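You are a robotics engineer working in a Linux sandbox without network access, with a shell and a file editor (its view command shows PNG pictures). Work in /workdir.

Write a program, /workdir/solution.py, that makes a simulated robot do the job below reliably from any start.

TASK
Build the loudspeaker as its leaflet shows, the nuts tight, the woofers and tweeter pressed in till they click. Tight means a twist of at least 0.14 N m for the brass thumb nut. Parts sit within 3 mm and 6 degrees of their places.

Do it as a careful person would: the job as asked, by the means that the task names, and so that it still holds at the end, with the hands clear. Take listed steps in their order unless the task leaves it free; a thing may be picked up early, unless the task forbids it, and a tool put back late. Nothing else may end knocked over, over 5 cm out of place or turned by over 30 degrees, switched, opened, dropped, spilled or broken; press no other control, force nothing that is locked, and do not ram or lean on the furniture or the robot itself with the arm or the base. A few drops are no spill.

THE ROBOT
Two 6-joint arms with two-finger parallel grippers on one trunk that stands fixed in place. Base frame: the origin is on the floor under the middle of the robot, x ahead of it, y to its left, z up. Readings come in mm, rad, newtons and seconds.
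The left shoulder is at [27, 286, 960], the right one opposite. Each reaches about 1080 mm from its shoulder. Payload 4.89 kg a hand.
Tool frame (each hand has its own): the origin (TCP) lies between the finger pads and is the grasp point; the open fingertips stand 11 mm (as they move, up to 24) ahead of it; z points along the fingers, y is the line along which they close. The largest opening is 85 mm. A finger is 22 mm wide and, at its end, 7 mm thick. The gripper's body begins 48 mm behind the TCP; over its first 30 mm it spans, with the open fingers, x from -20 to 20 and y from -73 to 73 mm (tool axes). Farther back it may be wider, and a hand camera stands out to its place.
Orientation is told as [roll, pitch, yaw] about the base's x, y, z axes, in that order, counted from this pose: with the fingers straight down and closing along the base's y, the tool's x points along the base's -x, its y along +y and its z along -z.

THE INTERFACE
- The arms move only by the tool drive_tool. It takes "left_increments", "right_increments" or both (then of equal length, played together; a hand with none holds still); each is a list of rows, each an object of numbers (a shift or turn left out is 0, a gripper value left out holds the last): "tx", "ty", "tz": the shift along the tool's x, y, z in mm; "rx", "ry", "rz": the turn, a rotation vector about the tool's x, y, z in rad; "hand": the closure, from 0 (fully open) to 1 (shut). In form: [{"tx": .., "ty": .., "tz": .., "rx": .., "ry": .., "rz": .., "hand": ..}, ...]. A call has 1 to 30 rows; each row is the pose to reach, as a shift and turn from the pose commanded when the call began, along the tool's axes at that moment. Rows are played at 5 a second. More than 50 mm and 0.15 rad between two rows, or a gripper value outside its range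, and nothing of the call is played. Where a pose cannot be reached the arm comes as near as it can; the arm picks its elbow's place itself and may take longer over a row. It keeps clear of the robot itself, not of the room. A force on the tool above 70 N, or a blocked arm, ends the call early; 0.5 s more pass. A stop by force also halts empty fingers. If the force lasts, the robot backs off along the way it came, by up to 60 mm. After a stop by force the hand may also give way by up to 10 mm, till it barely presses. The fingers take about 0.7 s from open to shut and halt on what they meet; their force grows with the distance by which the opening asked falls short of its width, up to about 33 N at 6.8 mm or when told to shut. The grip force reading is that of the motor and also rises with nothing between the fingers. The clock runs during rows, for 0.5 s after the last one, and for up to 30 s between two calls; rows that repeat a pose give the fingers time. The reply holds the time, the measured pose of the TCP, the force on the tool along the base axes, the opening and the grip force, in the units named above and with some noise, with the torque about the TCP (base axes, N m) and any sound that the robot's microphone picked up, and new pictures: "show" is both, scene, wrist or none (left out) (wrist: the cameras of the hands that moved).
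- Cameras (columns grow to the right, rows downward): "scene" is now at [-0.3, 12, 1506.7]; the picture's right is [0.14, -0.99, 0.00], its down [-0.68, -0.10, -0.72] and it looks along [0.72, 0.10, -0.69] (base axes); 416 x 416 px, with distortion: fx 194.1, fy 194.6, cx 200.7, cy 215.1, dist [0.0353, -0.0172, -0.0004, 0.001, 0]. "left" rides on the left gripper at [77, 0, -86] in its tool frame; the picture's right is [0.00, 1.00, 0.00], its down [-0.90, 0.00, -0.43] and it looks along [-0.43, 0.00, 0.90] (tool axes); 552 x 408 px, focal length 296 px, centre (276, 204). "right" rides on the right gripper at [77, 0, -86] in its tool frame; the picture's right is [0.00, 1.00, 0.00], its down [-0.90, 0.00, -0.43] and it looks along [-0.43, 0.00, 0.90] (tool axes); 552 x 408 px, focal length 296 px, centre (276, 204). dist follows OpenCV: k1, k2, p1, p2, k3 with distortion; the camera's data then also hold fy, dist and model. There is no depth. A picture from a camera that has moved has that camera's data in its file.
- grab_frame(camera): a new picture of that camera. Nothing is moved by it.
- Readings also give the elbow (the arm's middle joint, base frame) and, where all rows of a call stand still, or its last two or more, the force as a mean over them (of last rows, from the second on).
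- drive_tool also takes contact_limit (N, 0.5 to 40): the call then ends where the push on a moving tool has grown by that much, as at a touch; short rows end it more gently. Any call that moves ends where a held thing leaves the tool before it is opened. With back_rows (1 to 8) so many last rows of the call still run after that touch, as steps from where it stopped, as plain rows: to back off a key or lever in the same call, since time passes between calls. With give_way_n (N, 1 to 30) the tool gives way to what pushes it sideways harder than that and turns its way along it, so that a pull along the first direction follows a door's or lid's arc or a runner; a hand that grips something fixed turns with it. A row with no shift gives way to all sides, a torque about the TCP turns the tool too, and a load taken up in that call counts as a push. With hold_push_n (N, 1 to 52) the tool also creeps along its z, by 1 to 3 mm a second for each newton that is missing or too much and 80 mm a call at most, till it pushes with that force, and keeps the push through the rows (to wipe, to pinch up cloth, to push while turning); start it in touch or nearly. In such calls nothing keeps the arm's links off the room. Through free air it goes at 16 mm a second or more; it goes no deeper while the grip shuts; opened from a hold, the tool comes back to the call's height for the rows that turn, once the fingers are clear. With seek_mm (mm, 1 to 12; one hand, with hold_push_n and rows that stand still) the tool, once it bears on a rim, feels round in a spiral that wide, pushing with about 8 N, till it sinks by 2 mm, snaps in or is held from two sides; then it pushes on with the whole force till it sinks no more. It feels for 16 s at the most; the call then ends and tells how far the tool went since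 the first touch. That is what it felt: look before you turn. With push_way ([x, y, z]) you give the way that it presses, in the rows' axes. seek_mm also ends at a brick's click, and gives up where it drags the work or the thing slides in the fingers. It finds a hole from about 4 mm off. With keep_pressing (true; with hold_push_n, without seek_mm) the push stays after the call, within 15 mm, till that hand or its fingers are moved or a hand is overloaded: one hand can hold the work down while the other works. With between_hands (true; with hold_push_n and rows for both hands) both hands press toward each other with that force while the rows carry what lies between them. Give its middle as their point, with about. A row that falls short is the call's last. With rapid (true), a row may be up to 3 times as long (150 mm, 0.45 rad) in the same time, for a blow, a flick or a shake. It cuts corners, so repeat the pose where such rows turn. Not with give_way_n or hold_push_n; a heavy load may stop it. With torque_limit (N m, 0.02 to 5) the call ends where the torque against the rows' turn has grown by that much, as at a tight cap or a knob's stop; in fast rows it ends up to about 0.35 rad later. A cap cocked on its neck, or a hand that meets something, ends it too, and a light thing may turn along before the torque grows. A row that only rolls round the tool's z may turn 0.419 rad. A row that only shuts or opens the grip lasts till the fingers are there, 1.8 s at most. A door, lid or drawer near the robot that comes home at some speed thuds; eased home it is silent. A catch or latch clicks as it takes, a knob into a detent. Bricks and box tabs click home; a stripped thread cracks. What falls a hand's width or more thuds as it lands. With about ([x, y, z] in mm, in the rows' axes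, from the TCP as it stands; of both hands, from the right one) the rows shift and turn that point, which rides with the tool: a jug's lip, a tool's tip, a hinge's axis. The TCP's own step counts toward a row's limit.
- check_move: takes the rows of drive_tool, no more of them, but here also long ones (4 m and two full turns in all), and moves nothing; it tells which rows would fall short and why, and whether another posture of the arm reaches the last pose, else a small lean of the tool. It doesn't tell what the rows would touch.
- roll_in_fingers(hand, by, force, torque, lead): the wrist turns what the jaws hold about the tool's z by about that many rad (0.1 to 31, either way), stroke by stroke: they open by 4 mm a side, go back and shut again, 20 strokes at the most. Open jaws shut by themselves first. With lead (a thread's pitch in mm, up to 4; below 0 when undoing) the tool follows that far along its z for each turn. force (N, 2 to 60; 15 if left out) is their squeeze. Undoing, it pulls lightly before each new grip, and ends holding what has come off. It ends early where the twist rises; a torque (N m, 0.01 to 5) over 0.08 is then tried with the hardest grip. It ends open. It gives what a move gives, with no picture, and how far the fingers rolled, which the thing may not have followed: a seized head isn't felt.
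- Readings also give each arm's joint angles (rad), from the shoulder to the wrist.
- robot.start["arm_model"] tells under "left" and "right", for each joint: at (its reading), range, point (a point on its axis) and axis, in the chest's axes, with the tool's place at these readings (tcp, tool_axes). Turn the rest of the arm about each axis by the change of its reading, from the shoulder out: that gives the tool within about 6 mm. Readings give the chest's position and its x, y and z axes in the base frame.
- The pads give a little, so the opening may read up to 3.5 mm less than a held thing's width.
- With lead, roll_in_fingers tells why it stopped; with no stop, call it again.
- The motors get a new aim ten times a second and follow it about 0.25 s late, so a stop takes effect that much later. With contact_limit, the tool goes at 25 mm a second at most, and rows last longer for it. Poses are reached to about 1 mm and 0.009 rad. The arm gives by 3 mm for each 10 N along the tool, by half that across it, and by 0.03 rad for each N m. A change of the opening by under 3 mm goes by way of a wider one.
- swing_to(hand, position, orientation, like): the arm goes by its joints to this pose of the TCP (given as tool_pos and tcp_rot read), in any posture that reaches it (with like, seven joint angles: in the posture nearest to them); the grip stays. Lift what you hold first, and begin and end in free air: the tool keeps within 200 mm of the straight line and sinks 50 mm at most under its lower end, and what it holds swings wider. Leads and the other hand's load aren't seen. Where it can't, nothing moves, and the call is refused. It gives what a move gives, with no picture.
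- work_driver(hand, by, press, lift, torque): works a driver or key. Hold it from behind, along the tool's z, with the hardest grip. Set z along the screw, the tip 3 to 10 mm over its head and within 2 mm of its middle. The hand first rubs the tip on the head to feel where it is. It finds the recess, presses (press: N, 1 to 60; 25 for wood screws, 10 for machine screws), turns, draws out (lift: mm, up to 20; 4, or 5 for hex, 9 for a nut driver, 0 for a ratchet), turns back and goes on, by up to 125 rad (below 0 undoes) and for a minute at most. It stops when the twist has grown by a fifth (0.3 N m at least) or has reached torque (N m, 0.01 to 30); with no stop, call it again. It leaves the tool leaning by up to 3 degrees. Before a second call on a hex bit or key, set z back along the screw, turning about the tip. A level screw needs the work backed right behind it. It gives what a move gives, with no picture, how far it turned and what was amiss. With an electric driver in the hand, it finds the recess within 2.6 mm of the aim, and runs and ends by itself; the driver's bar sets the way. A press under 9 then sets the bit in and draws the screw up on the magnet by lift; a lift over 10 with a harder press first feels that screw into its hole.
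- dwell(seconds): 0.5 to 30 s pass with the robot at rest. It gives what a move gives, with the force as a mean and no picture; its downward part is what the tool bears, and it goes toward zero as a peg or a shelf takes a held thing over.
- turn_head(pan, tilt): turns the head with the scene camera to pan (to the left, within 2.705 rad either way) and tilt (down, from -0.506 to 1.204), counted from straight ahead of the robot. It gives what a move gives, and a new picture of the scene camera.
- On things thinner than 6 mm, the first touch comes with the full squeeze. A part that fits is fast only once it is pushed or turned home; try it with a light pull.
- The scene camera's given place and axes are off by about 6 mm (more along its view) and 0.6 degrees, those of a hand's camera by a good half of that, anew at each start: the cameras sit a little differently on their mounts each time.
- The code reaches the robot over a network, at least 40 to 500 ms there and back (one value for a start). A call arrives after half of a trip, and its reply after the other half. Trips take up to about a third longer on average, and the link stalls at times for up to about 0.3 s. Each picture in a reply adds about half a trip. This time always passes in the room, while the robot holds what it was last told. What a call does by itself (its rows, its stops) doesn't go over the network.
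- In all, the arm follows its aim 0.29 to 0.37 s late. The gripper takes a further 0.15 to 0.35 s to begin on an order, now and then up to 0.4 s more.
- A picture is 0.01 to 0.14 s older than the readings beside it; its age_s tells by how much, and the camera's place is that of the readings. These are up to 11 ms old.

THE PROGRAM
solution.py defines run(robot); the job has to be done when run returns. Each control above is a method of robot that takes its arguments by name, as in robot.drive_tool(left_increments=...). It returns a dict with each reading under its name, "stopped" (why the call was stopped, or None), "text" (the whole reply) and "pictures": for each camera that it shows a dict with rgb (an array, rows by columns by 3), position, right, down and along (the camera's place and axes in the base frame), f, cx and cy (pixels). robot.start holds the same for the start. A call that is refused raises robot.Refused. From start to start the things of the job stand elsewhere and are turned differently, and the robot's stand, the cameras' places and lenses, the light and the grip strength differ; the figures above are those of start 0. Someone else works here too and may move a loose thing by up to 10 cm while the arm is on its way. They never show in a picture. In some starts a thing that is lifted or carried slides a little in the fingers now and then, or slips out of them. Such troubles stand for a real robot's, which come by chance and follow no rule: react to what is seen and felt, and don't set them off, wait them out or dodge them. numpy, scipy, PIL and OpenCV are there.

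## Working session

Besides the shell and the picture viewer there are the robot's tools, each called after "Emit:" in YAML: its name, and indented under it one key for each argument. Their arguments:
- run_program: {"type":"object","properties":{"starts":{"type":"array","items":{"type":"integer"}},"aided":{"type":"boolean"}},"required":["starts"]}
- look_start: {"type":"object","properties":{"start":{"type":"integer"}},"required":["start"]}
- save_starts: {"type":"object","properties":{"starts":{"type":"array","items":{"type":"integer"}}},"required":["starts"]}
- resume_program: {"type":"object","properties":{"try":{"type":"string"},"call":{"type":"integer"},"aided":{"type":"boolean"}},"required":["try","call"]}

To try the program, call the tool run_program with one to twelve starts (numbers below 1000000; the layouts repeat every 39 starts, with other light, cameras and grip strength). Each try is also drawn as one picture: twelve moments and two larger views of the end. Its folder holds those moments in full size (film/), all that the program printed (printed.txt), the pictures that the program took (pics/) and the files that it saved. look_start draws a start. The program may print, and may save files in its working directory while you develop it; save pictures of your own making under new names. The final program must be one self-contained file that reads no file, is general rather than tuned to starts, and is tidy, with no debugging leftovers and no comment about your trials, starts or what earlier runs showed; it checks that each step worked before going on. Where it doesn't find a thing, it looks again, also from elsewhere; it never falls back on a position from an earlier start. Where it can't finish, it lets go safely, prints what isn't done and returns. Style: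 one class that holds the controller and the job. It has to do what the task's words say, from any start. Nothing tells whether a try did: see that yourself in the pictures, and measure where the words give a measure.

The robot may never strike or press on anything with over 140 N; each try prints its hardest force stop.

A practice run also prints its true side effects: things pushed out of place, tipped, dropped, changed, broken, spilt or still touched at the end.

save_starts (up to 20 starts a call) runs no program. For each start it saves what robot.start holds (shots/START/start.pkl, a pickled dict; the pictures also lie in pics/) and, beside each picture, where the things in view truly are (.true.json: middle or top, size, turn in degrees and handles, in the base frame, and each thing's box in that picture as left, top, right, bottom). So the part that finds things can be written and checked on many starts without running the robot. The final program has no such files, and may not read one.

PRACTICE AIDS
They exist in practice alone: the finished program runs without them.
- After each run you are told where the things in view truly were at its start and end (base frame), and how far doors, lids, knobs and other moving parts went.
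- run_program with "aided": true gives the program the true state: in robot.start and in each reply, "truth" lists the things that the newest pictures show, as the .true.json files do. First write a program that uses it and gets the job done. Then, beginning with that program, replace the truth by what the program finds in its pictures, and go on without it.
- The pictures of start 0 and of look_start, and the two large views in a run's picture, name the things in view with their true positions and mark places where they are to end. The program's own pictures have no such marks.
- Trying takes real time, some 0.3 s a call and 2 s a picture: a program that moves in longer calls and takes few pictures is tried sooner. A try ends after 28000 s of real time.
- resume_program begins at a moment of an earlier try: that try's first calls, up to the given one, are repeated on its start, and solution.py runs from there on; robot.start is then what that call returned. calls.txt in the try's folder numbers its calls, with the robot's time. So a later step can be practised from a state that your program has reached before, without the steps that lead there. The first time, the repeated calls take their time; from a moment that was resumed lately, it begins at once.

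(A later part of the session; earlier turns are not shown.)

```bash
cd /workdir; ls; ls src dev; cat src/a_geometry.py src/b_solids.py
```

```text
dev
pics
runs
shots
solution.py
src
start0
v
dev:
ba.py
base.py
cal.pk
collect.py
data.py
e1.py
e2.py
e3.py
e4.py
e5.py
e6.py
e7.py
e8.py
e9.py
lib.py
lib0.py
mont.py
rect.py
shapes0.py
t1.py
t10.py
t11.py
t12.py
t13.py
t2.py
t3.py
t4.py
t5.py
t6.py
t7.py
t8.py
t9.py
tab.py
x.py

src:
a_geometry.py
b_solids.py
c_parts.py
d_vision.py
e_finding.py
"""Builds the loudspeaker of the leaflet: crossover, pads, braces, baffle, thumb nuts, drivers.

Lengths are in mm, angles in rad, forces in N. A pose is a pair (position, rotation matrix).
"""
import functools
import itertools
import math
import re
from types import SimpleNamespace

import cv2
import numpy as np
from scipy.spatial import ConvexHull
from scipy.spatial.transform import Rotation

HANDS = ("left", "right")
SIDES = (-1, 1)
UP = np.array([0.0, 0.0, 1.0])
FINGERS_DOWN = np.diag([-1.0, 1.0, -1.0])
CAMERA_AT = np.array([76.8, 0.0, -85.8])
CAMERA_AXES = np.array([[0.0, 1.0, 0.0], [-0.9026, 0.0, -0.4305], [-0.4305, 0.0, 0.9026]]).T
SIGHT_LEAN = 0.27  # from the tool's z to the middle of what the camera sees past the fingers
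ARM_SPAN = 817.0
ROLL_RANGE = 2.95
MOUNT_SLACK = np.array([4.0, 4.0, 4.0, 0.01, 0.01, 0.01])
TABLE = 740.0
FARTHEST = 1160.0
CELL = 3.0
LEAST_MATCH = 0.4
EASY_REACH = 888.0
CLEAR_HEIGHT = TABLE + 110.0
OPEN = 85.0
AT_REST = (np.zeros(3), np.eye(3))


# ---------------------------------------------------------------- geometry

def norm(v):
    return float(np.linalg.norm(v))


def unit(v):
    return np.asarray(v, float) / max(norm(v), 1e-12)


def wrap(angle, period=2 * math.pi):
    return (angle + period / 2) % period - period / 2


def turn(vector):
    """Rotation matrix of a rotation vector."""
    return cv2.Rodrigues(np.asarray(vector, float))[0]


def turn_vector(rot):
    return Rotation.from_matrix(rot).as_rotvec()


def spin(yaw):
    c, s = math.cos(yaw), math.sin(yaw)
    return np.array([[c, -s, 0.0], [s, c, 0.0], [0.0, 0.0, 1.0]])


def flat_pose(x, y, z, yaw=0.0):
    return np.array([x, y, z], float), spin(yaw)


def compose(a, b):
    return a[0] + a[1] @ b[0], a[1] @ b[1]


def inverse(a):
    return -a[1].T @ a[0], a[1].T


def shifted(pose, by):
    return pose[0] + by, pose[1]


def to_world(pose, points):
    return np.asarray(points, float) @ pose[1].T + pose[0]


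def to_local(pose, points):
    return (np.asarray(points, float) - pose[0]) @ pose[1]


def tilt_of(rot):
    """Angle between a frame's z and the vertical."""
    return math.acos(min(1.0, max(-1.0, rot[2, 2])))


def yaw_and_tilt(rot):
    """Splits a rotation into a yaw, followed by a tilt given as a level rotation vector."""
    axis = np.array([-rot[1, 2], rot[0, 2], 0.0])
    tilt = (unit(axis) if norm(axis) > 1e-9 else np.array([1.0, 0.0, 0.0])) * tilt_of(rot)
    level = turn(-tilt) @ rot
    return math.atan2(level[1, 0], level[0, 0]), tilt


def yaw_of(rot):
    return yaw_and_tilt(rot)[0]


# ---------------------------------------------------------------- arm and gripper

def shoulder(hand):
    return np.array([60.0, 420.0 if hand == "left" else -420.0, 960.0])


def arm_state(hand, pose):
    """For a tool pose: the reach to spare, the wrist's roll and the arm's azimuth."""
    side = 1.0 if hand == "left" else -1.0
    x_axis, z_axis = pose[1][:, 0], pose[1][:, 2]
    wrist = pose[0] - 242.0 * z_axis - shoulder(hand)
    radius = max(math.hypot(wrist[0], wrist[1]), 135.0)
    azimuth = math.atan2(wrist[1], wrist[0]) + side * math.asin(134.0 / radius)
    across = np.array([-math.sin(azimuth), math.cos(azimuth), 0.0])
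    ahead = unit([-z_axis[2] * across[1], z_axis[2] * across[0], z_axis[0] * across[1] - z_axis[1] * across[0]])
    span = norm(wrist - 100.0 * ahead + side * 134.0 * across)
    roll = math.atan2(-pose[1][:, 1] @ ahead, -x_axis @ ahead)
    return min(ARM_SPAN - span, span - 220.0, radius - 250.0), roll, azimuth


def reachable(hand, pose, spare=6.0):
    reach, roll, _ = arm_state(hand, pose)
    return reach > spare and abs(roll) < ROLL_RANGE


def pulled_in(hand, pose):
    """The pose, shifted toward the shoulder as far as the arm needs."""
    inward = unit((shoulder(hand) - pose[0]) * [1, 1, 0])
    for _ in range(60):
        if arm_state(hand, pose)[0] > 8:
            break
        pose = shifted(pose, 4 * inward)
    return pose


def within_reach(hand, points):
    """Whether a hand comes down straight on these places."""
    return np.linalg.norm((points - shoulder(hand))[..., :2], axis=-1) < EASY_REACH


def nearer_hand(point):
    return min(HANDS, key=lambda hand: norm((point - shoulder(hand))[:2]))


def heading_to(hand, point):
    way = point - shoulder(hand)
    return math.atan2(way[1], way[0])


def tip_length(width):
    """How far the fingertips stand ahead of the TCP at an opening."""
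    return float(np.interp(width, [0, 21, 42.5, 53, 64.4, 75, 85], [23.9, 24.0, 22.0, 20.2, 17.7, 14.6, 10.7]))


def viewing_pose(target, distance, heading, lean):
    """Tool pose whose camera looks at target, along heading, leaning by lean from straight down."""
    rot = spin(heading) @ turn([0.0, SIGHT_LEAN - lean, 0.0]) @ FINGERS_DOWN
    along = spin(heading) @ np.array([math.sin(lean), 0.0, -math.cos(lean)])
    return np.asarray(target, float) - distance * along - rot @ CAMERA_AT, rot


def route(hand, start, goal, step):
    """Poses from start to goal on a straight line, rolling the way that the wrist allows."""
    yaw0, tilt0 = yaw_and_tilt(start[1] @ FINGERS_DOWN)
    yaw1, tilt1 = yaw_and_tilt(goal[1] @ FINGERS_DOWN)
    swing = sum(arm_state(hand, goal)[1:]) - sum(arm_state(hand, start)[1:])
    swing += wrap(yaw1 - yaw0 - swing)
    count = max(1, math.ceil(norm(goal[0] - start[0]) / step), math.ceil(math.hypot(swing, norm(tilt1 - tilt0)) / 0.125))
    return [(start[0] + k * (goal[0] - start[0]),
             turn(tilt0 + k * (tilt1 - tilt0)) @ spin(yaw0 + k * swing) @ FINGERS_DOWN)
            for k in np.arange(1, count + 1) / count]


# ---------------------------------------------------------------- solids

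def block(x, y, z, hollows=(), drawn=True):
    """A box, given by its three ranges. Its edges are looked for in pictures if it is drawn."""
    ranges = np.sort(np.array([x, y, z], float), axis=1)
    return SimpleNamespace(round=False, axes=[0, 1, 2], middle=ranges.mean(1), half=np.ptp(ranges, axis=1) / 2,
                           hollows=hollows, drawn=drawn)


def drum(diameter, z, at=(0.0, 0.0), hollows=(), drawn=True, axes=(0, 1, 2)):
    """A cylinder. Its own x, y and z run along the given axes of the thing."""
    solid = block(*[(c - diameter / 2, c + diameter / 2) for c in at], z, hollows, drawn)
    solid.round, solid.axes = True, list(axes)
    return solid


def ring(diameter, z):
    """A circle that is only seen."""
    return drum(diameter, (z, z))


def solid_distance(solid, points):
    """Signed distance of points from a solid."""
    off = np.abs(points[..., solid.axes] - solid.middle)
    if solid.round:
        off = np.stack([np.hypot(off[..., 0], off[..., 1]), off[..., 2]], -1) - solid.half[1:]
    else:
        off = off - solid.half
    distance = np.linalg.norm(np.maximum(off, 0.0), axis=-1) + np.minimum(off.max(-1), 0.0)
    for hollow in solid.hollows:
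        distance = np.maximum(distance, -solid_distance(hollow, points))
    return distance


def ray_span(solid, points, ways):
    """Where rays enter and leave a solid, hollows aside."""
    start, way = points[:, solid.axes] - solid.middle, ways[:, solid.axes] + 1e-9
    a, b = (-solid.half - start) / way, (solid.half - start) / way
    enter, leave = np.minimum(a, b).max(1), np.maximum(a, b).min(1)
    if solid.round:
        square = (way[:, :2] ** 2).sum(1)
        nearest = -(start[:, :2] * way[:, :2]).sum(1) / square
        chord = np.sqrt(np.maximum(nearest ** 2 - ((start[:, :2] ** 2).sum(1) - solid.half[0] ** 2) / square, 0.0))
        enter, leave = np.maximum(enter, nearest - chord), np.minimum(leave, nearest + chord)
    return np.maximum(enter, 0.0), leave


def hidden(solids, points, eye):
    """Which points the solids hide from the eye."""
    ways = eye - points
    ways /= np.linalg.norm(ways, axis=1, keepdims=True)
    blocked = np.zeros(len(points), bool)
    for solid in solids:
        enter, leave = ray_span(solid, points, ways)
        through = leave - enter
        for hollow in solid.hollows:
            a, b = ray_span(hollow, points, ways)
            through -= np.maximum(np.minimum(b, leave) - np.maximum(a, enter), 0.0)
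        blocked |= through > 0.3
    return blocked


def solid_edges(solid, eye, spacing, parent=None):
    """Points on the edges of a solid and its hollows, with their tangents, outlines for this eye included."""
    half, middle = solid.half, solid.middle
    low, high = middle[2] - half[2], middle[2] + half[2]
    if parent is not None:
        centre, reach = parent.middle[solid.axes[2]], parent.half[solid.axes[2]]
        low, high = max(low, centre - reach), min(high, centre + reach)
    lines, edges = [], []
    if solid.round:
        angles = np.linspace(0, 2 * math.pi, max(10, round(2 * math.pi * half[0] / spacing)), endpoint=False)
        outward = np.stack([np.cos(angles), np.sin(angles), 0 * angles], 1)
        edges = [(half[0] * outward + [*middle[:2], z], np.cross(UP, outward)) for z in {low, high}]
        off = (eye[solid.axes] - middle)[:2]
        if parent is None and norm(off) > half[0]:
            for side in (-1, 1):
                angle = math.atan2(off[1], off[0]) + side * math.acos(half[0] / norm(off))
                foot = middle[:2] + half[0] * np.array([math.cos(angle), math.sin(angle)])
                lines.append(([*foot, low], [*foot, high]))
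    else:
        feet = middle[:2] + half[:2] * np.array([[1, 1], [-1, 1], [-1, -1], [1, -1]])
        for a, b in zip(feet, np.roll(feet, 1, 0)):
            lines += [([*a, low], [*b, low]), ([*a, high], [*b, high]), ([*a, low], [*a, high])]
    for a, b in np.unique(np.reshape(lines, (-1, 2, 3)), axis=0):
        count = round(norm(b - a) / spacing)
        shares = (np.arange(count)[:, None] + 0.5) / max(count, 1)
        edges.append((a + shares * (b - a), np.tile(unit(b - a), (count, 1))))
    back = np.argsort(solid.axes)
    edges = [(points[:, back], tangents[:, back]) for points, tangents in edges]
    return edges + [edge for hollow in solid.hollows if hollow.drawn
                    for edge in solid_edges(hollow, eye, spacing, solid)]


def finger_solids(width):
    """Palm and fingers at an opening, in the tool's frame."""
    tip, inner = tip_length(width), width / 2
    solids = [block((-20, 20), (-38, 38), (-80, -48))]
    for side in SIDES:
        solids += [block((-11, 11), (side * inner, side * (inner + 7)), (tip - 38, tip)),
                   block((-8, 8), (side * (inner + 7), side * (inner + 14.5)), (tip - 38, tip - 5)),
                   block((-19, 19), (side * (inner - 1), side * (inner + 31)), (-58, tip - 40))]
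    return solids


def hand_solids():
    """Knuckles, body, wrist, camera and plug, in the tool's frame."""
    return [block((-19, 19), (-70, 70), (-95, -56)), drum(76, (-170, -80)), drum(100, (-300, -170)),
            block((30, 92), (-15, 15), (-118, -85)), block((-56, 0), (-25, 25), (-122, -84))]
```

```bash
cd /workdir; cat src/c_parts.py
```

```text
# ---------------------------------------------------------------- the parts

def kind_of(name, solids, **facts):
    """A kind of thing. Its frame lies in the middle of its underside.

    count: how many there are
    colour, patch, patch_z: the patch of colour by which it is found from above
    rests: the heights over the table at which it may stand
    lying: the tilts at which it can lie, apart from upright
    stand: what it rests on at first, and what stays behind
    grips: the ways to hold it
    seats: its places in the cabinet's frame
    entry: from how far above its seat it may catch on something
    """
    kind = SimpleNamespace(name=name, solids=solids, count=1, spacing=2.0, round=False, rests=(0, 8), lying=(),
                           stand=[])
    vars(kind).update(facts)
    kind.points = np.vstack([edge[0] for solid in solids for edge in solid_edges(solid, 1e4 * UP, 5.0)])
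    kind.middle = (kind.points.min(0) + kind.points.max(0)) / 2
    kind.radius = np.linalg.norm(kind.points - kind.middle, axis=1).max()
    return kind


def grips_at(centre, width, depth, yaws, fitting=True):
    """Grips round a centre, with the fingertips so deep past it. A fitting grip suits the part's seat."""
    return [SimpleNamespace(centre=np.array(centre, float), width=width, depth=depth, yaw=yaw, fitting=fitting)
            for yaw in yaws]


ALONG_X, ALONG_Y = (math.pi / 2, -math.pi / 2), (0.0, math.pi)
ALL_ROUND = np.arange(24) * math.pi / 12
STUDS = [(112.5, 42.5), (-112.5, -42.5), (112.5, -42.5), (-112.5, 42.5)]
BOX = [block((-125, 125), (-55, 55), (0, 74), [block((-113.2, 113.2), (-43.2, 43.2), (12, 200))])]
BAFFLE_HOLES = [drum(44.7, (-200, 200), (72 * side, 0)) for side in SIDES] + [drum(32.7, (-200, 200))]

CABINET = kind_of(
    "cabinet", BOX + [drum(3.6, (74, 96), at) for at in STUDS] + [drum(9.4, (12, 16), (0, 28 * side)) for side in SIDES],
    spacing=4.0, colour="brown", patch=(250, 110), patch_z=60, rests=(0,),
    grips=[grip for side in SIDES for x in (0, 65, -65) for grip in grips_at((x, 49 * side, 66), 12, 12, ALONG_Y)]
    + [grip for side in SIDES for grip in grips_at((119 * side, 0, 66), 12, 12, ALONG_X)])
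CLOSED_CABINET = kind_of(
    "cabinet", BOX + [block((-125, 125), (-55, 55), (74, 82.8), BAFFLE_HOLES)] + [drum(3.6, (83, 96), at) for at in STUDS],
    spacing=4.0, colour="pale", patch=(250, 110), patch_z=83, rests=(0,))
BOARD = kind_of(
    "board", [block((-135, 135), (-155, 155), (0, 8))],
    count=2, spacing=5.0, colour="wood", patch=(270, 310), patch_z=8, rests=(0,))
CROSSOVER = kind_of(
    "crossover board",
    [block((-22, 22), (-36.1, 36.1), (0, 1.2), [drum(4.6, (-9, 9), (0, 28 * side)) for side in SIDES]),
     drum(29.5, (1.2, 23.7))] + [drum(8.5, (1.2, 15), (15 * side, 22 * side)) for side in SIDES],
    colour="green", patch=(44, 72), patch_z=6, lying=(1.9, 3.14),
    grips=grips_at((0, 0, 17), 29.5, 6, ALONG_X) + grips_at((0, 0, 17), 29.5, 6, ALL_ROUND, False),
    seats=[(0, 0, 16)], entry=12)
PAD = kind_of(
    "damping pad", [block((-25.5, 25.5), (-28.5, 28.5), (0.8, 18.8))],
    count=2, colour="pale", patch=(52, 58), patch_z=22, lying=(1.57,),
    grips=grips_at((0, 0, 14), 52, 4, ALONG_X) + grips_at((0, 0, 14), 58, 4, ALONG_Y, False),
    seats=[(74.7 * side, 0, 12) for side in SIDES], entry=8)
BRACE = kind_of(
    "brace", [block((-2.9, 2.9), (-42.1, 42.1), (0.3, 59.6), [drum(34.3, (-50, 50), (0, 30), axes=(1, 2, 0))])],
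    count=2, spacing=1.5, colour="brown", patch=(14, 84), patch_z=50, rests=(8,), lying=(1.57,),
    stand=[block((3.5 * side, 12 * side), (-26, 26), (0, 10)) for side in SIDES],
    grips=grips_at((0, 0, 53), 6, 7, ALONG_X), seats=[(36 * side, 0, 12) for side in SIDES], entry=62)
BAFFLE = kind_of(
    "baffle", [block((-125, 125), (-55, 55), (0, 8.8), BAFFLE_HOLES + [drum(5.7, (-50, 50), at) for at in STUDS])],
    spacing=4.0, colour="pale", patch=(250, 110), patch_z=27, rests=(20, 0, 8),
    stand=[block((36 * side - 6, 36 * side + 6), (-66, 66), (-12, 0)) for side in SIDES],
    grips=[grip for side in SIDES for grip in grips_at((32.3 * side, 0, 4.4), 39.5, 7.4, ALONG_X)],
    seats=[(0, 0, 74)], entry=22)
NUT = kind_of(
    "thumb nut", [drum(20.8, (3.8, 12.7), hollows=[drum(5, (-9, 20))]), drum(14, (0, 3.8))],
    count=4, spacing=1.2, round=True, colour="brass", patch=(21, 21), patch_z=14, lying=(0.85, 1.57, 3.14),
    grips=grips_at((0, 0, 8.3), 22, 3.3, ALL_ROUND), seats=[(*at, 83) for at in STUDS], entry=13)
TWEETER = kind_of(
    "tweeter",
    [drum(41.6, (18, 25.4), hollows=[drum(33, (0, 50), drawn=False)]), drum(28, (0, 17)), ring(32.6, 26.6), ring(17, 22.4)],
    round=True, colour="black", patch=(40, 40), patch_z=24, lying=(1.15, 3.14),
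    grips=grips_at((0, 0, 22), 42, 3.2, ALL_ROUND), seats=[(0, 0, 66.8)], entry=17, rim=(30, 26.6))
WOOFER = kind_of(
    "woofer",
    [drum(55.8, (28, 35.4), hollows=[drum(47, (0, 50), drawn=False)]), drum(40, (0, 27)),
     ring(46.8, 36.4), ring(37.3, 33.9), ring(13.4, 28.9)],
    count=2, round=True, colour="driver", patch=(54, 54), patch_z=32, lying=(1.26, 3.14),
    grips=grips_at((0, 0, 32), 56, 3.2, ALL_ROUND), seats=[(72 * side, 0, 57) for side in SIDES], entry=27, rim=(44, 36.4))
LEAFLET_ORDER = (CROSSOVER, PAD, BRACE, BAFFLE, NUT, TWEETER, WOOFER)
SEARCH_ORDER = (BAFFLE, CROSSOVER, BRACE, WOOFER, TWEETER, PAD, NUT)

OPEN_FINGERS = kind_of("fingers", [face for side in SIDES for face in (
    block((11, 11), (44.1 * side, 49.2 * side), (-26.7, 7.9)),
    block((-10.6, 11), (42.5 * side, 42.5 * side), (-26.7, 10.7)))], spacing=1.0)


@functools.lru_cache(None)
def gripper_kind(width):
    return kind_of("gripper", finger_solids(width) + hand_solids())


def thing_at(kind, pose):
    return SimpleNamespace(kind=kind, pose=pose, match=0.0, score=0.0)


def gripper_at(pose, width):
    return thing_at(gripper_kind(round(width)), pose)


def middle_of(thing):
    return to_world(thing.pose, thing.kind.middle)


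def points_of(thing):
    return to_world(thing.pose, thing.kind.points)


def lowest(thing):
    return points_of(thing)[:, 2].min()


def without(things, thing):
    return [other for other in things if other is not thing]


def resting(kind, place, level, rot):
    """The pose of a part that lies on a level, with its middle over a place."""
    offset = rot @ kind.middle
    sunk = (kind.points @ rot[2]).min() - kind.points[:, 2].min()
    return np.array([place[0] - offset[0], place[1] - offset[1], level - sunk]), rot
```

```bash
cd /workdir; cat src/d_vision.py
```

```text
# ---------------------------------------------------------------- fitting things to pictures

def camera_of(picture):
    """The camera's pose, with what is known of the way it sits on its mount."""
    return compose(picture.tool, (CAMERA_AT + CAMERA_AXES @ picture.mount[:3], CAMERA_AXES @ turn(picture.mount[3:])))


def project(picture, points):
    local = to_local(camera_of(picture), points)
    return local[..., :2] / np.maximum(local[..., 2:], 1.0) * picture.focal + picture.centre


def in_frame(picture, pixels, margin):
    return np.all((pixels > margin) & (pixels < np.array(picture.smooth.shape[1::-1]) - 1 - margin), axis=-1)


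def sample(image, pixels):
    pixels = pixels.astype(np.float32)
    return cv2.remap(image, pixels[..., 0], pixels[..., 1], cv2.INTER_LINEAR, borderMode=cv2.BORDER_REPLICATE)


def picture_of(shot, hand, tool, width, mount, grey):
    """A hand camera's picture. It shares mount and grey with all others of that camera."""
    picture = SimpleNamespace(hand=hand, tool=tool, width=width, mount=mount, grey=grey, focal=shot["f"],
                              centre=np.array([shot["cx"], shot["cy"]]) - 0.5,
                              smooth=cv2.GaussianBlur(shot["rgb"].astype(np.float32), (0, 0), 0.6))
    picture.clear = np.ones(picture.smooth.shape[:2], np.float32)
    for solid in finger_solids(width):
        corners = solid.middle + (solid.half + 1.5) * np.array(list(itertools.product(SIDES, repeat=3)))
        blank_out(picture.clear, picture, to_world(tool, corners))
    return picture


def blank_out(mask, picture, points):
    """Clears the pixels of a mask that the hull of some points covers."""
    points = points[to_local(camera_of(picture), points)[:, 2] > 15]
    if len(points):
        outline = cv2.convexHull(project(picture, points).round().astype(np.int32))
        cv2.fillConvexPoly(mask, outline, 0.0)
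        cv2.polylines(mask, [outline], True, 0.0, 4)


def changed(picture, **changes):
    return SimpleNamespace(**{**vars(picture), **changes})


def seen_edges(thing, picture, others=()):
    """Points and tangents, in its own frame, of the edges of a thing that a picture should show."""
    eye = camera_of(picture)[0]
    own_eye = to_local(thing.pose, eye)
    edges = [edge for solid in thing.kind.solids if solid.drawn for edge in solid_edges(solid, own_eye, thing.kind.spacing)]
    points, tangents = (np.concatenate(part) for part in zip(*edges))
    world = to_world(thing.pose, points)
    pixels = project(picture, world)
    seen = in_frame(picture, pixels, 5) & (sample(picture.clear, pixels[None])[0] > 0.99)
    if seen.any():
        seen &= ~hidden(thing.kind.solids, points, own_eye)
        for other in others:
            seen &= ~hidden(other.kind.solids, to_local(other.pose, world), to_local(other.pose, eye))
    return points[seen], tangents[seen]


def match_edges(pose, picture, edges, reach):
    """Looks across each edge point, within reach pixels, for a step in colour.

    Gives how far off the step lies, how clear it is, and how the point's pixel moves across
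    the edge with a shift and turn of the thing, and of the camera.
    """
    camera = camera_of(picture)
    world = to_world(pose, edges[0])
    local, tangents = to_local(camera, world), edges[1] @ pose[1].T @ camera[1]
    flat = local[:, :2] / local[:, 2:]
    along = tangents[:, :2] - flat * tangents[:, 2:]
    along /= np.linalg.norm(along, axis=1, keepdims=True) + 1e-9
    across = along[:, ::-1] * [1, -1]
    steps = np.arange(-reach - 1.0, reach + 1.01, 0.5)
    line = (flat * picture.focal + picture.centre)[:, None] + steps[:, None] * across[:, None]
    colours = sum(sample(picture.smooth, line + side * along[:, None]) for side in (-1.2, 0.0, 1.2)) / 3
    slope = np.linalg.norm(colours[:, 2:] - colours[:, :-2], axis=-1)
    before, peak, after = slope[:, :-2], slope[:, 1:-1], slope[:, 2:]
    contrast = peak / (colours[:, 2:-2].mean(-1) + 40.0)
    clarity = np.where((peak >= before) & (peak > after), contrast ** 2 / (contrast ** 2 + 0.06 ** 2), 0.0)
    pick = np.arange(len(peak)), (clarity * np.sqrt(np.sqrt(contrast)) * np.exp(-(steps[2:-2] / reach) ** 2)).argmax(1)
    offset = steps[2:-2][pick[1]] + 0.25 * (after - before)[pick] / np.maximum((2 * peak - before - after)[pick], 1e-6)
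    gradient = picture.focal / local[:, 2:] * np.column_stack([across, -(across * flat).sum(1)])
    push = gradient @ camera[1].T
    return SimpleNamespace(offset=np.clip(offset, -reach, reach), clarity=clarity[pick], profile=clarity,
                           by_thing=np.hstack([push, np.cross(world - pose[0], push)]),
                           by_camera=-np.hstack([gradient, np.cross(local, gradient)]))


def weights_of(match, reach):
    return match.clarity / (1 + (match.offset / (0.25 * reach)) ** 2) ** 2


def moved(pose, step):
    return pose[0] + step[:3], turn(step[3:]) @ pose[1]


def pose_gap(a, b):
    return np.concatenate([a[0] - b[0], turn_vector(a[1] @ b[1].T)])


def views_of(thing, pictures, others):
    views = [(picture, seen_edges(thing, picture, others)) for picture in pictures]
    return [(picture, edges) for picture, edges in views if len(edges[0]) > 3]


def sweep(pose, views, spread, reach=30):
    """Tries many poses around one, and gives that whose edges meet most steps in colour."""
    matches = [match_edges(pose, picture, edges, reach) for picture, edges in views]
    profile = np.vstack([match.profile for match in matches]).astype(np.float32)
    rates = np.vstack([match.by_thing for match in matches])
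    some = slice(None, None, 1 + len(rates) // 500)
    profile, rates = profile[some], rates[some]
    trials = np.random.default_rng(0).standard_normal((2000, 6)) @ spread.T
    best = np.zeros((1, 6))
    for scale, blur in ((1.0, 5.0), (0.35, 3.0), (0.12, 2.0)):
        soft = np.minimum(cv2.GaussianBlur(profile, (31, 1), blur) * blur * 2.5, 1.0)
        steps = np.resize(best, trials.shape) + scale * trials
        places = np.clip(2 * (steps @ rates.T + reach) + 0.5, 0, soft.shape[1] - 1).astype(int)
        best = steps[np.argsort(-soft[np.arange(len(soft)), places].sum(1))[:20]]
    return moved(pose, best[0])


def fit(thing, pictures, slack, others=(), axes=np.eye(3), reaches=(3, 3, 2, 2), wide=True):
    """The thing, moved so that its edges lie on those of the pictures.

    slack tells how far it may well shift and turn along the given axes. The result carries
    match, the share of its edges that were found, and score, which also grows with their number.
    """
    spread = np.kron(np.eye(2), axes) * slack
    stiffness = np.linalg.inv(spread @ spread.T)
    result = thing_at(thing.kind, thing.pose)
    views = views_of(result, pictures, others)
    if views and wide:
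        result.pose = sweep(result.pose, views, spread)
        views = views_of(result, pictures, others)
    for reach in reaches:
        normal, pull = stiffness.copy(), -stiffness @ pose_gap(result.pose, thing.pose)
        for picture, edges in views:
            match = match_edges(result.pose, picture, edges, reach)
            weighted = match.by_thing.T * weights_of(match, reach)
            normal += weighted @ match.by_thing
            pull += weighted @ match.offset
        result.pose = moved(result.pose, np.linalg.solve(normal, pull))
    if views:
        matches = [match_edges(result.pose, picture, edges, 1.5) for picture, edges in views]
        found = np.concatenate([match.clarity * np.exp(-(match.offset / 1.1) ** 2) for match in matches])
        result.match = found.sum() / (len(found) + 12)
        result.score = (found - 0.3).sum() * thing.kind.spacing
    return result


def calibrate(sightings, mounts, reaches):
    """Adjusts the cameras' mounts and the things' poses together, by the things' edges.

    Each sighting is a thing, how far it may shift and turn, and its views.
    """
    things = [thing for thing, _, _ in sightings]
    slack = np.concatenate([MOUNT_SLACK, MOUNT_SLACK] + [slack for _, slack, _ in sightings])
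    total = np.concatenate([mounts[hand] for hand in HANDS] + [np.zeros(6 * len(things))])
    for reach in reaches:
        normal, pull = np.diag(slack ** -2.0), -total / slack ** 2
        for index, (thing, _, views) in enumerate(sightings):
            for picture, edges in views:
                match = match_edges(thing.pose, picture, edges, reach)
                columns = np.concatenate([6 * HANDS.index(picture.hand) + np.arange(6), 12 + 6 * index + np.arange(6)])
                rates = np.hstack([match.by_camera, match.by_thing])
                weighted = rates.T * weights_of(match, reach)
                normal[np.ix_(columns, columns)] += weighted @ rates
                pull[columns] += weighted @ match.offset
        step = np.linalg.solve(normal, pull)
        total += step
        for hand, change in zip(HANDS, step.reshape(-1, 6)):
            mounts[hand] += change
        for thing, change in zip(things, step.reshape(-1, 6)[2:]):
            thing.pose = moved(thing.pose, change)
```

```bash
cd /workdir; cat src/e_finding.py; cat dev/lib.py dev/data.py dev/t11.py
```

```text
# ---------------------------------------------------------------- finding things by colour

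def tones_of(smooth):
    """Redness, yellowness and brightness, as logarithms."""
    red, green, blue = np.moveaxis(np.log(smooth + 6.0), -1, 0)
    return np.stack([red - green, green - blue, green], -1)


def table_grey(pictures):
    """The tones of the commonest grey in a camera's pictures."""
    tones = np.vstack([tones_of(picture.smooth[:240:4, ::4]).reshape(-1, 3) for picture in pictures])
    tones, grey = tones[tones[:, 2] > 4.1], np.array([0.04, 0.07, 0.0])
    for radius in (0.2, 0.12, 0.07, 0.05, 0.04):
        distances = np.linalg.norm(tones[:, :2] - grey[:2], axis=1)
        grey = np.median(tones[distances <= max(radius, distances.min())], axis=0)
    return grey


def likeness(picture, colour):
    """How much each pixel looks like a colour, from 0 to 1."""
    def ramp(values, low, high):
        return np.clip((values - low) / (high - low), 0.0, 1.0)

    red, yellow, light = np.moveaxis(tones_of(picture.smooth) - picture.grey, -1, 0)
    tint = np.hypot(red, yellow)
    brass = ramp(yellow - red, 0.22, 0.6) * ramp(red, -0.17, -0.09)
    black = ramp(light, -0.4, -0.75) * ramp(tint, 0.3, 0.15)
    rules = dict(
        brass=lambda: brass, black=lambda: black, driver=lambda: np.maximum(brass, black),
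        green=lambda: ramp(red, -0.08, -0.18),
        brown=lambda: ramp(red - 0.6 * yellow, 0.03, 0.09),
        pale=lambda: ramp(tint, 0.22, 0.15) * ramp(light, -0.4, -0.15) * ramp(red + yellow + 0.1 * light, 0.03, 0.07),
        wood=lambda: ramp(yellow, 0.15, 0.25) * ramp(red - 0.6 * yellow, 0.05, 0.02) * ramp(light, -0.9, -0.6))
    return rules[colour]().astype(np.float32)


def plan_grid(centre, half):
    steps = np.arange(-half, half + 1, CELL)
    return np.stack(np.meshgrid(centre[0] + steps, centre[1] + steps), -1)


def plan_view(pictures, colour, grid, height, known):
    """For each cell of a level grid: its likeness to a colour, and whether it is seen past the known things."""
    points = np.dstack([grid, np.full(grid.shape[:2], height)])
    total, count = np.zeros((2, *grid.shape[:2]), np.float32)
    for picture in pictures:
        clear, eye = picture.clear.copy(), camera_of(picture)[0]
        for thing in known:
            blank_out(clear, picture, points_of(thing))
        pixels = np.clip(project(picture, points), -9, 9999)
        shown = sample(clear, pixels) * in_frame(picture, pixels, 1)
        shown *= np.linalg.norm(grid - eye[:2], axis=-1) < 1.5 * (eye[2] - height)
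        total += shown * sample(likeness(picture, colour), pixels)
        count += shown
    return total / np.maximum(count, 1.0), np.minimum(count, 1.0)


def patches(kind, pictures, grid, known, base):
    """Yields places and yaws at which the colour of a kind stands out in its shape, the clearest first."""
    half = np.array(kind.patch) / 2
    alike, seen = plan_view(pictures, kind.colour, grid, base + kind.patch_z, known)
    local = plan_grid((0, 0), CELL * math.ceil((norm(half) + 16) / CELL))
    best, best_yaw = np.full(alike.shape, -1.0), np.zeros(alike.shape)
    for yaw in [0.0] if kind.round else np.arange(0, math.pi, min(0.2, 9 / norm(half))):
        off = np.abs(local @ spin(yaw)[:2, :2])
        outside = np.linalg.norm(off, axis=-1) - half[0] if kind.round else (off - half).max(-1)
        inner, band = (mask.astype(np.float32) / mask.sum() for mask in (outside < 0, (outside > 4) & (outside < 16)))
        score = cv2.filter2D(alike + 0.3 * (1 - seen), -1, inner) - cv2.filter2D(alike + 0.6 * (1 - seen), -1, band)
        best_yaw[score > best] = yaw
        best = np.maximum(best, score)
    best[(np.linalg.norm(grid, axis=-1) > FARTHEST) | (cv2.filter2D(alike, -1, inner) < 0.1)] = -1.0
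    while best.max() > 0.08:
        cell = np.unravel_index(best.argmax(), best.shape)
        yield grid[cell], best_yaw[cell]
        best[np.linalg.norm(grid - grid[cell], axis=-1) < 0.9 * half.max() + 6] = -1.0


def level_slack(shift, swing):
    """How far a thing that stands level may shift and turn."""
    return np.array([shift, shift, 0.05, 1e-4, 1e-4, swing])


def swing_of(kind, shift):
    """The turn about its own z that goes with a shift."""
    return 1e-4 if kind.round else shift / kind.radius


def refit(thing, pictures, others, shift=1.5):
    """Fits a thing anew near its pose. One that stands level stays so."""
    swing = swing_of(thing.kind, shift)
    slack = level_slack(shift, swing) if is_level(thing) else np.array([shift, shift, shift, 0.06, 0.06, swing])
    return fit(thing, pictures, slack, others, thing.pose[1])


def is_level(thing):
    return tilt_of(thing.pose[1]) < 0.01


def settle(kind, place, yaw, pictures, others, base):
    """The thing of a kind that best explains the pictures near a place, however it lies there."""
    pictures = [picture for picture in pictures
                if in_frame(picture, project(picture, np.array([*place, base + kind.patch_z])), -kind.radius)]
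    others = [other for other in others if norm(other.pose[0][:2] - place) < other.kind.radius + kind.radius + 70]
    shift = 3.0 + kind.radius / 25
    swing = swing_of(kind, shift)
    yaws = (yaw, yaw + math.pi / 2) if max(kind.patch) < 1.2 * min(kind.patch) and not kind.round else (yaw,)

    def tried(level, rot, slack):
        return fit(thing_at(kind, resting(kind, place, base + level, rot)), pictures, slack, others, rot)

    def best_of(things):
        sound = [thing for thing in things if thing.match and base - 4 < lowest(thing) < base + max(kind.rests) + 6]
        return max(sound, key=lambda thing: thing.score, default=thing_at(kind, None))

    upright = best_of([tried(level, spin(yaw), level_slack(shift, swing)) for level in kind.rests for yaw in yaws])
    if kind.rests == (0,):
        return upright
    lean = min(0.13, 8 / kind.radius)
    tilted = [tried(np.median(kind.rests), spin(yaw), np.array([shift, shift, 4, lean, lean, swing])) for yaw in yaws]
    if upright.match < 0.7:
        if kind.round:
            rots = [spin(heading) @ turn([0, tilt, 0]) for tilt in kind.lying for heading in ALL_ROUND[::3 if tilt < 3 else 24]]
        else:
            rots = [spin(yaw + k * math.pi / 2) @ turn(side * tilt * axis) for tilt in kind.lying for k in (0, 1)
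                    for axis in np.eye(3)[:2] for side in SIDES]
        tilted += [tried(4, rot, np.array([shift, shift, shift, 0.2, 0.2, swing])) for rot in rots]
    tilted = best_of(tilted)
    if tilted.match:
        tilted = best_of([tilted, refit(tilted, pictures, others)])
    return tilted if tilted.match and tilted.score > 1.08 * upright.score else upright


def find(kind, pictures, grid, known, wanted, fixtures=(), base=TABLE):
    """Up to so many things of a kind that the pictures show on a grid, apart from the known ones."""
    found = []
    for place, yaw in itertools.islice(patches(kind, pictures, grid, known, base), wanted + 3):
        if all(norm(place - middle_of(thing)[:2]) > kind.radius for thing in found):
            thing = settle(kind, place, yaw, pictures, [*known, *fixtures], base)
            if thing.match > LEAST_MATCH:
                found.append(thing)
        if sum(thing.match > 0.68 for thing in found) >= wanted:
            break
    found.sort(key=lambda thing: -thing.match)
    return [thing for index, thing in enumerate(found)
            if all(norm(middle_of(thing) - middle_of(other)) > kind.radius for other in found[:index])][:wanted]
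import sys,time,glob,pickle,copy; sys.path.insert(0,'/workdir/dev')
for f in sorted(glob.glob('/workdir/src/*.py')): exec(compile(open(f).read(),f,'exec'))
from data import *; from mont import mont
np.set_printoptions(precision=2,suppress=True,linewidth=200)
NAME={'speaker cabinet':CABINET,'front baffle':BAFFLE,'cabinet brace':BRACE,'damping pad':PAD,'crossover board':CROSSOVER,'woofer':WOOFER,'tweeter':TWEETER,'brass thumb nut':NUT,'speaker parts board':BOARD,'speaker panel board':BOARD}
def mkpic(p,mounts):
    h=p['hand']; rd=p['rd']; tool=(np.array(rd[h+'_tool_pos'],float),Rotation.from_euler('xyz',rd[h+'_tcp_rot']).as_matrix()@FINGERS_DOWN)
    q=picture_of(p,h,tool,rd[h+'_grip_width'],mounts[h],None); q.rgb=p['rgb']; q.tag=p.get('tag'); return q
def truth_things(P):
    T=[]
    for p in P:
        for t in p['truth']:
            if t['name'] not in NAME: continue
            k=NAME[t['name']]; c=np.array(t['centre'],float)
            if any(u.kind is k and norm(u.c-c)<8 for u in T): continue
            T.append(SimpleNamespace(kind=k,c=c,tilt=t['tilt'],t=t,pose=(c-k.middle,spin(math.radians(t['yaw'])))))
    return T
def draw(things,pic,scale=2,others=()):
    im=cv2.resize(pic.rgb[...,::-1],None,fx=scale,fy=scale,interpolation=cv2.INTER_CUBIC)
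    for t in things:
        pts,_=seen_edges(t,pic,[o for o in list(things)+list(others) if o is not t])
        for u in (project(pic,to_world(t.pose,pts))+.5)*scale-.5: cv2.circle(im,tuple(np.round(u*16).astype(int)),int(8 if scale<4 else 16),(255,255,0),-1,cv2.LINE_AA,4)
    return im
def crop(im,pic,pt,half,scale):
    u=(project(pic,pt)+.5)*scale; return cv2.getRectSubPix(im,(2*half,2*half),tuple(map(float,u)))
def loaded(s):
    cal=pickle.load(open('/workdir/dev/cal.pk','rb')); P=get(s); pics=[mkpic(p,cal[s][0]) for p in P]
    for h in HANDS:
        g=table_grey([p for p in pics if p.hand==h][:6])
        for p in pics:
            if p.hand==h: p.grey=g
    return P,pics
def report(t,T):
    u=min([u for u in T if u.kind is t.kind],key=lambda u:norm(u.c-middle_of(t)),default=None)
    if u is None: return f"{t.kind.name[:3]} ?? m{t.match:.2f}",9
    e=norm((u.c-middle_of(t))[:2 if t.kind is BOARD else 3]); ti=math.degrees(tilt_of(t.pose[1])); dy=0 if t.kind.round else math.degrees(wrap(yaw_of(t.pose[1])-yaw_of(u.pose[1]),math.pi))
    bad=e>2.5 or abs(ti-u.tilt)>6 or abs(dy)>4
    return f"{'**' if bad else ''}{t.kind.name[:3]} m{t.match:.2f}"+(f" e{e:.1f} T{ti:.0f}/{u.tilt} y{dy:.0f}" if bad or u.tilt else ''),bad
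import pickle,numpy as np,glob
S=[39,40,42,43,45,49,55,65,69,72,73,77]
def get(s): return pickle.load(open(f'/workdir/runs/014_start{s}/data.pkl','rb'))
from lib import *
for s in map(int,sys.argv[1:]):
    P,pics=loaded(s); T=truth_things(P); sv=[p for p in pics if p.tag=='survey']; pan=P[0]['pan']
    grid=plan_grid(spin(pan)@[830,0,0],720); known=[]; t0=time.time(); out=[]
    for k in (CABINET,BAFFLE,BOARD)+SEARCH_ORDER[1:]:
        F=find(k,sv,grid,[t for t in known if t.kind is not BOARD],k.count,[t for t in known if t.kind is BOARD]); known+=F; out+=[report(t,T)[0] for t in F]+[f'**no {k.name}']*(sum(u.kind is k for u in T)-len(F))
    print(s,round(time.time()-t0),' | '.join(out),flush=True)
```

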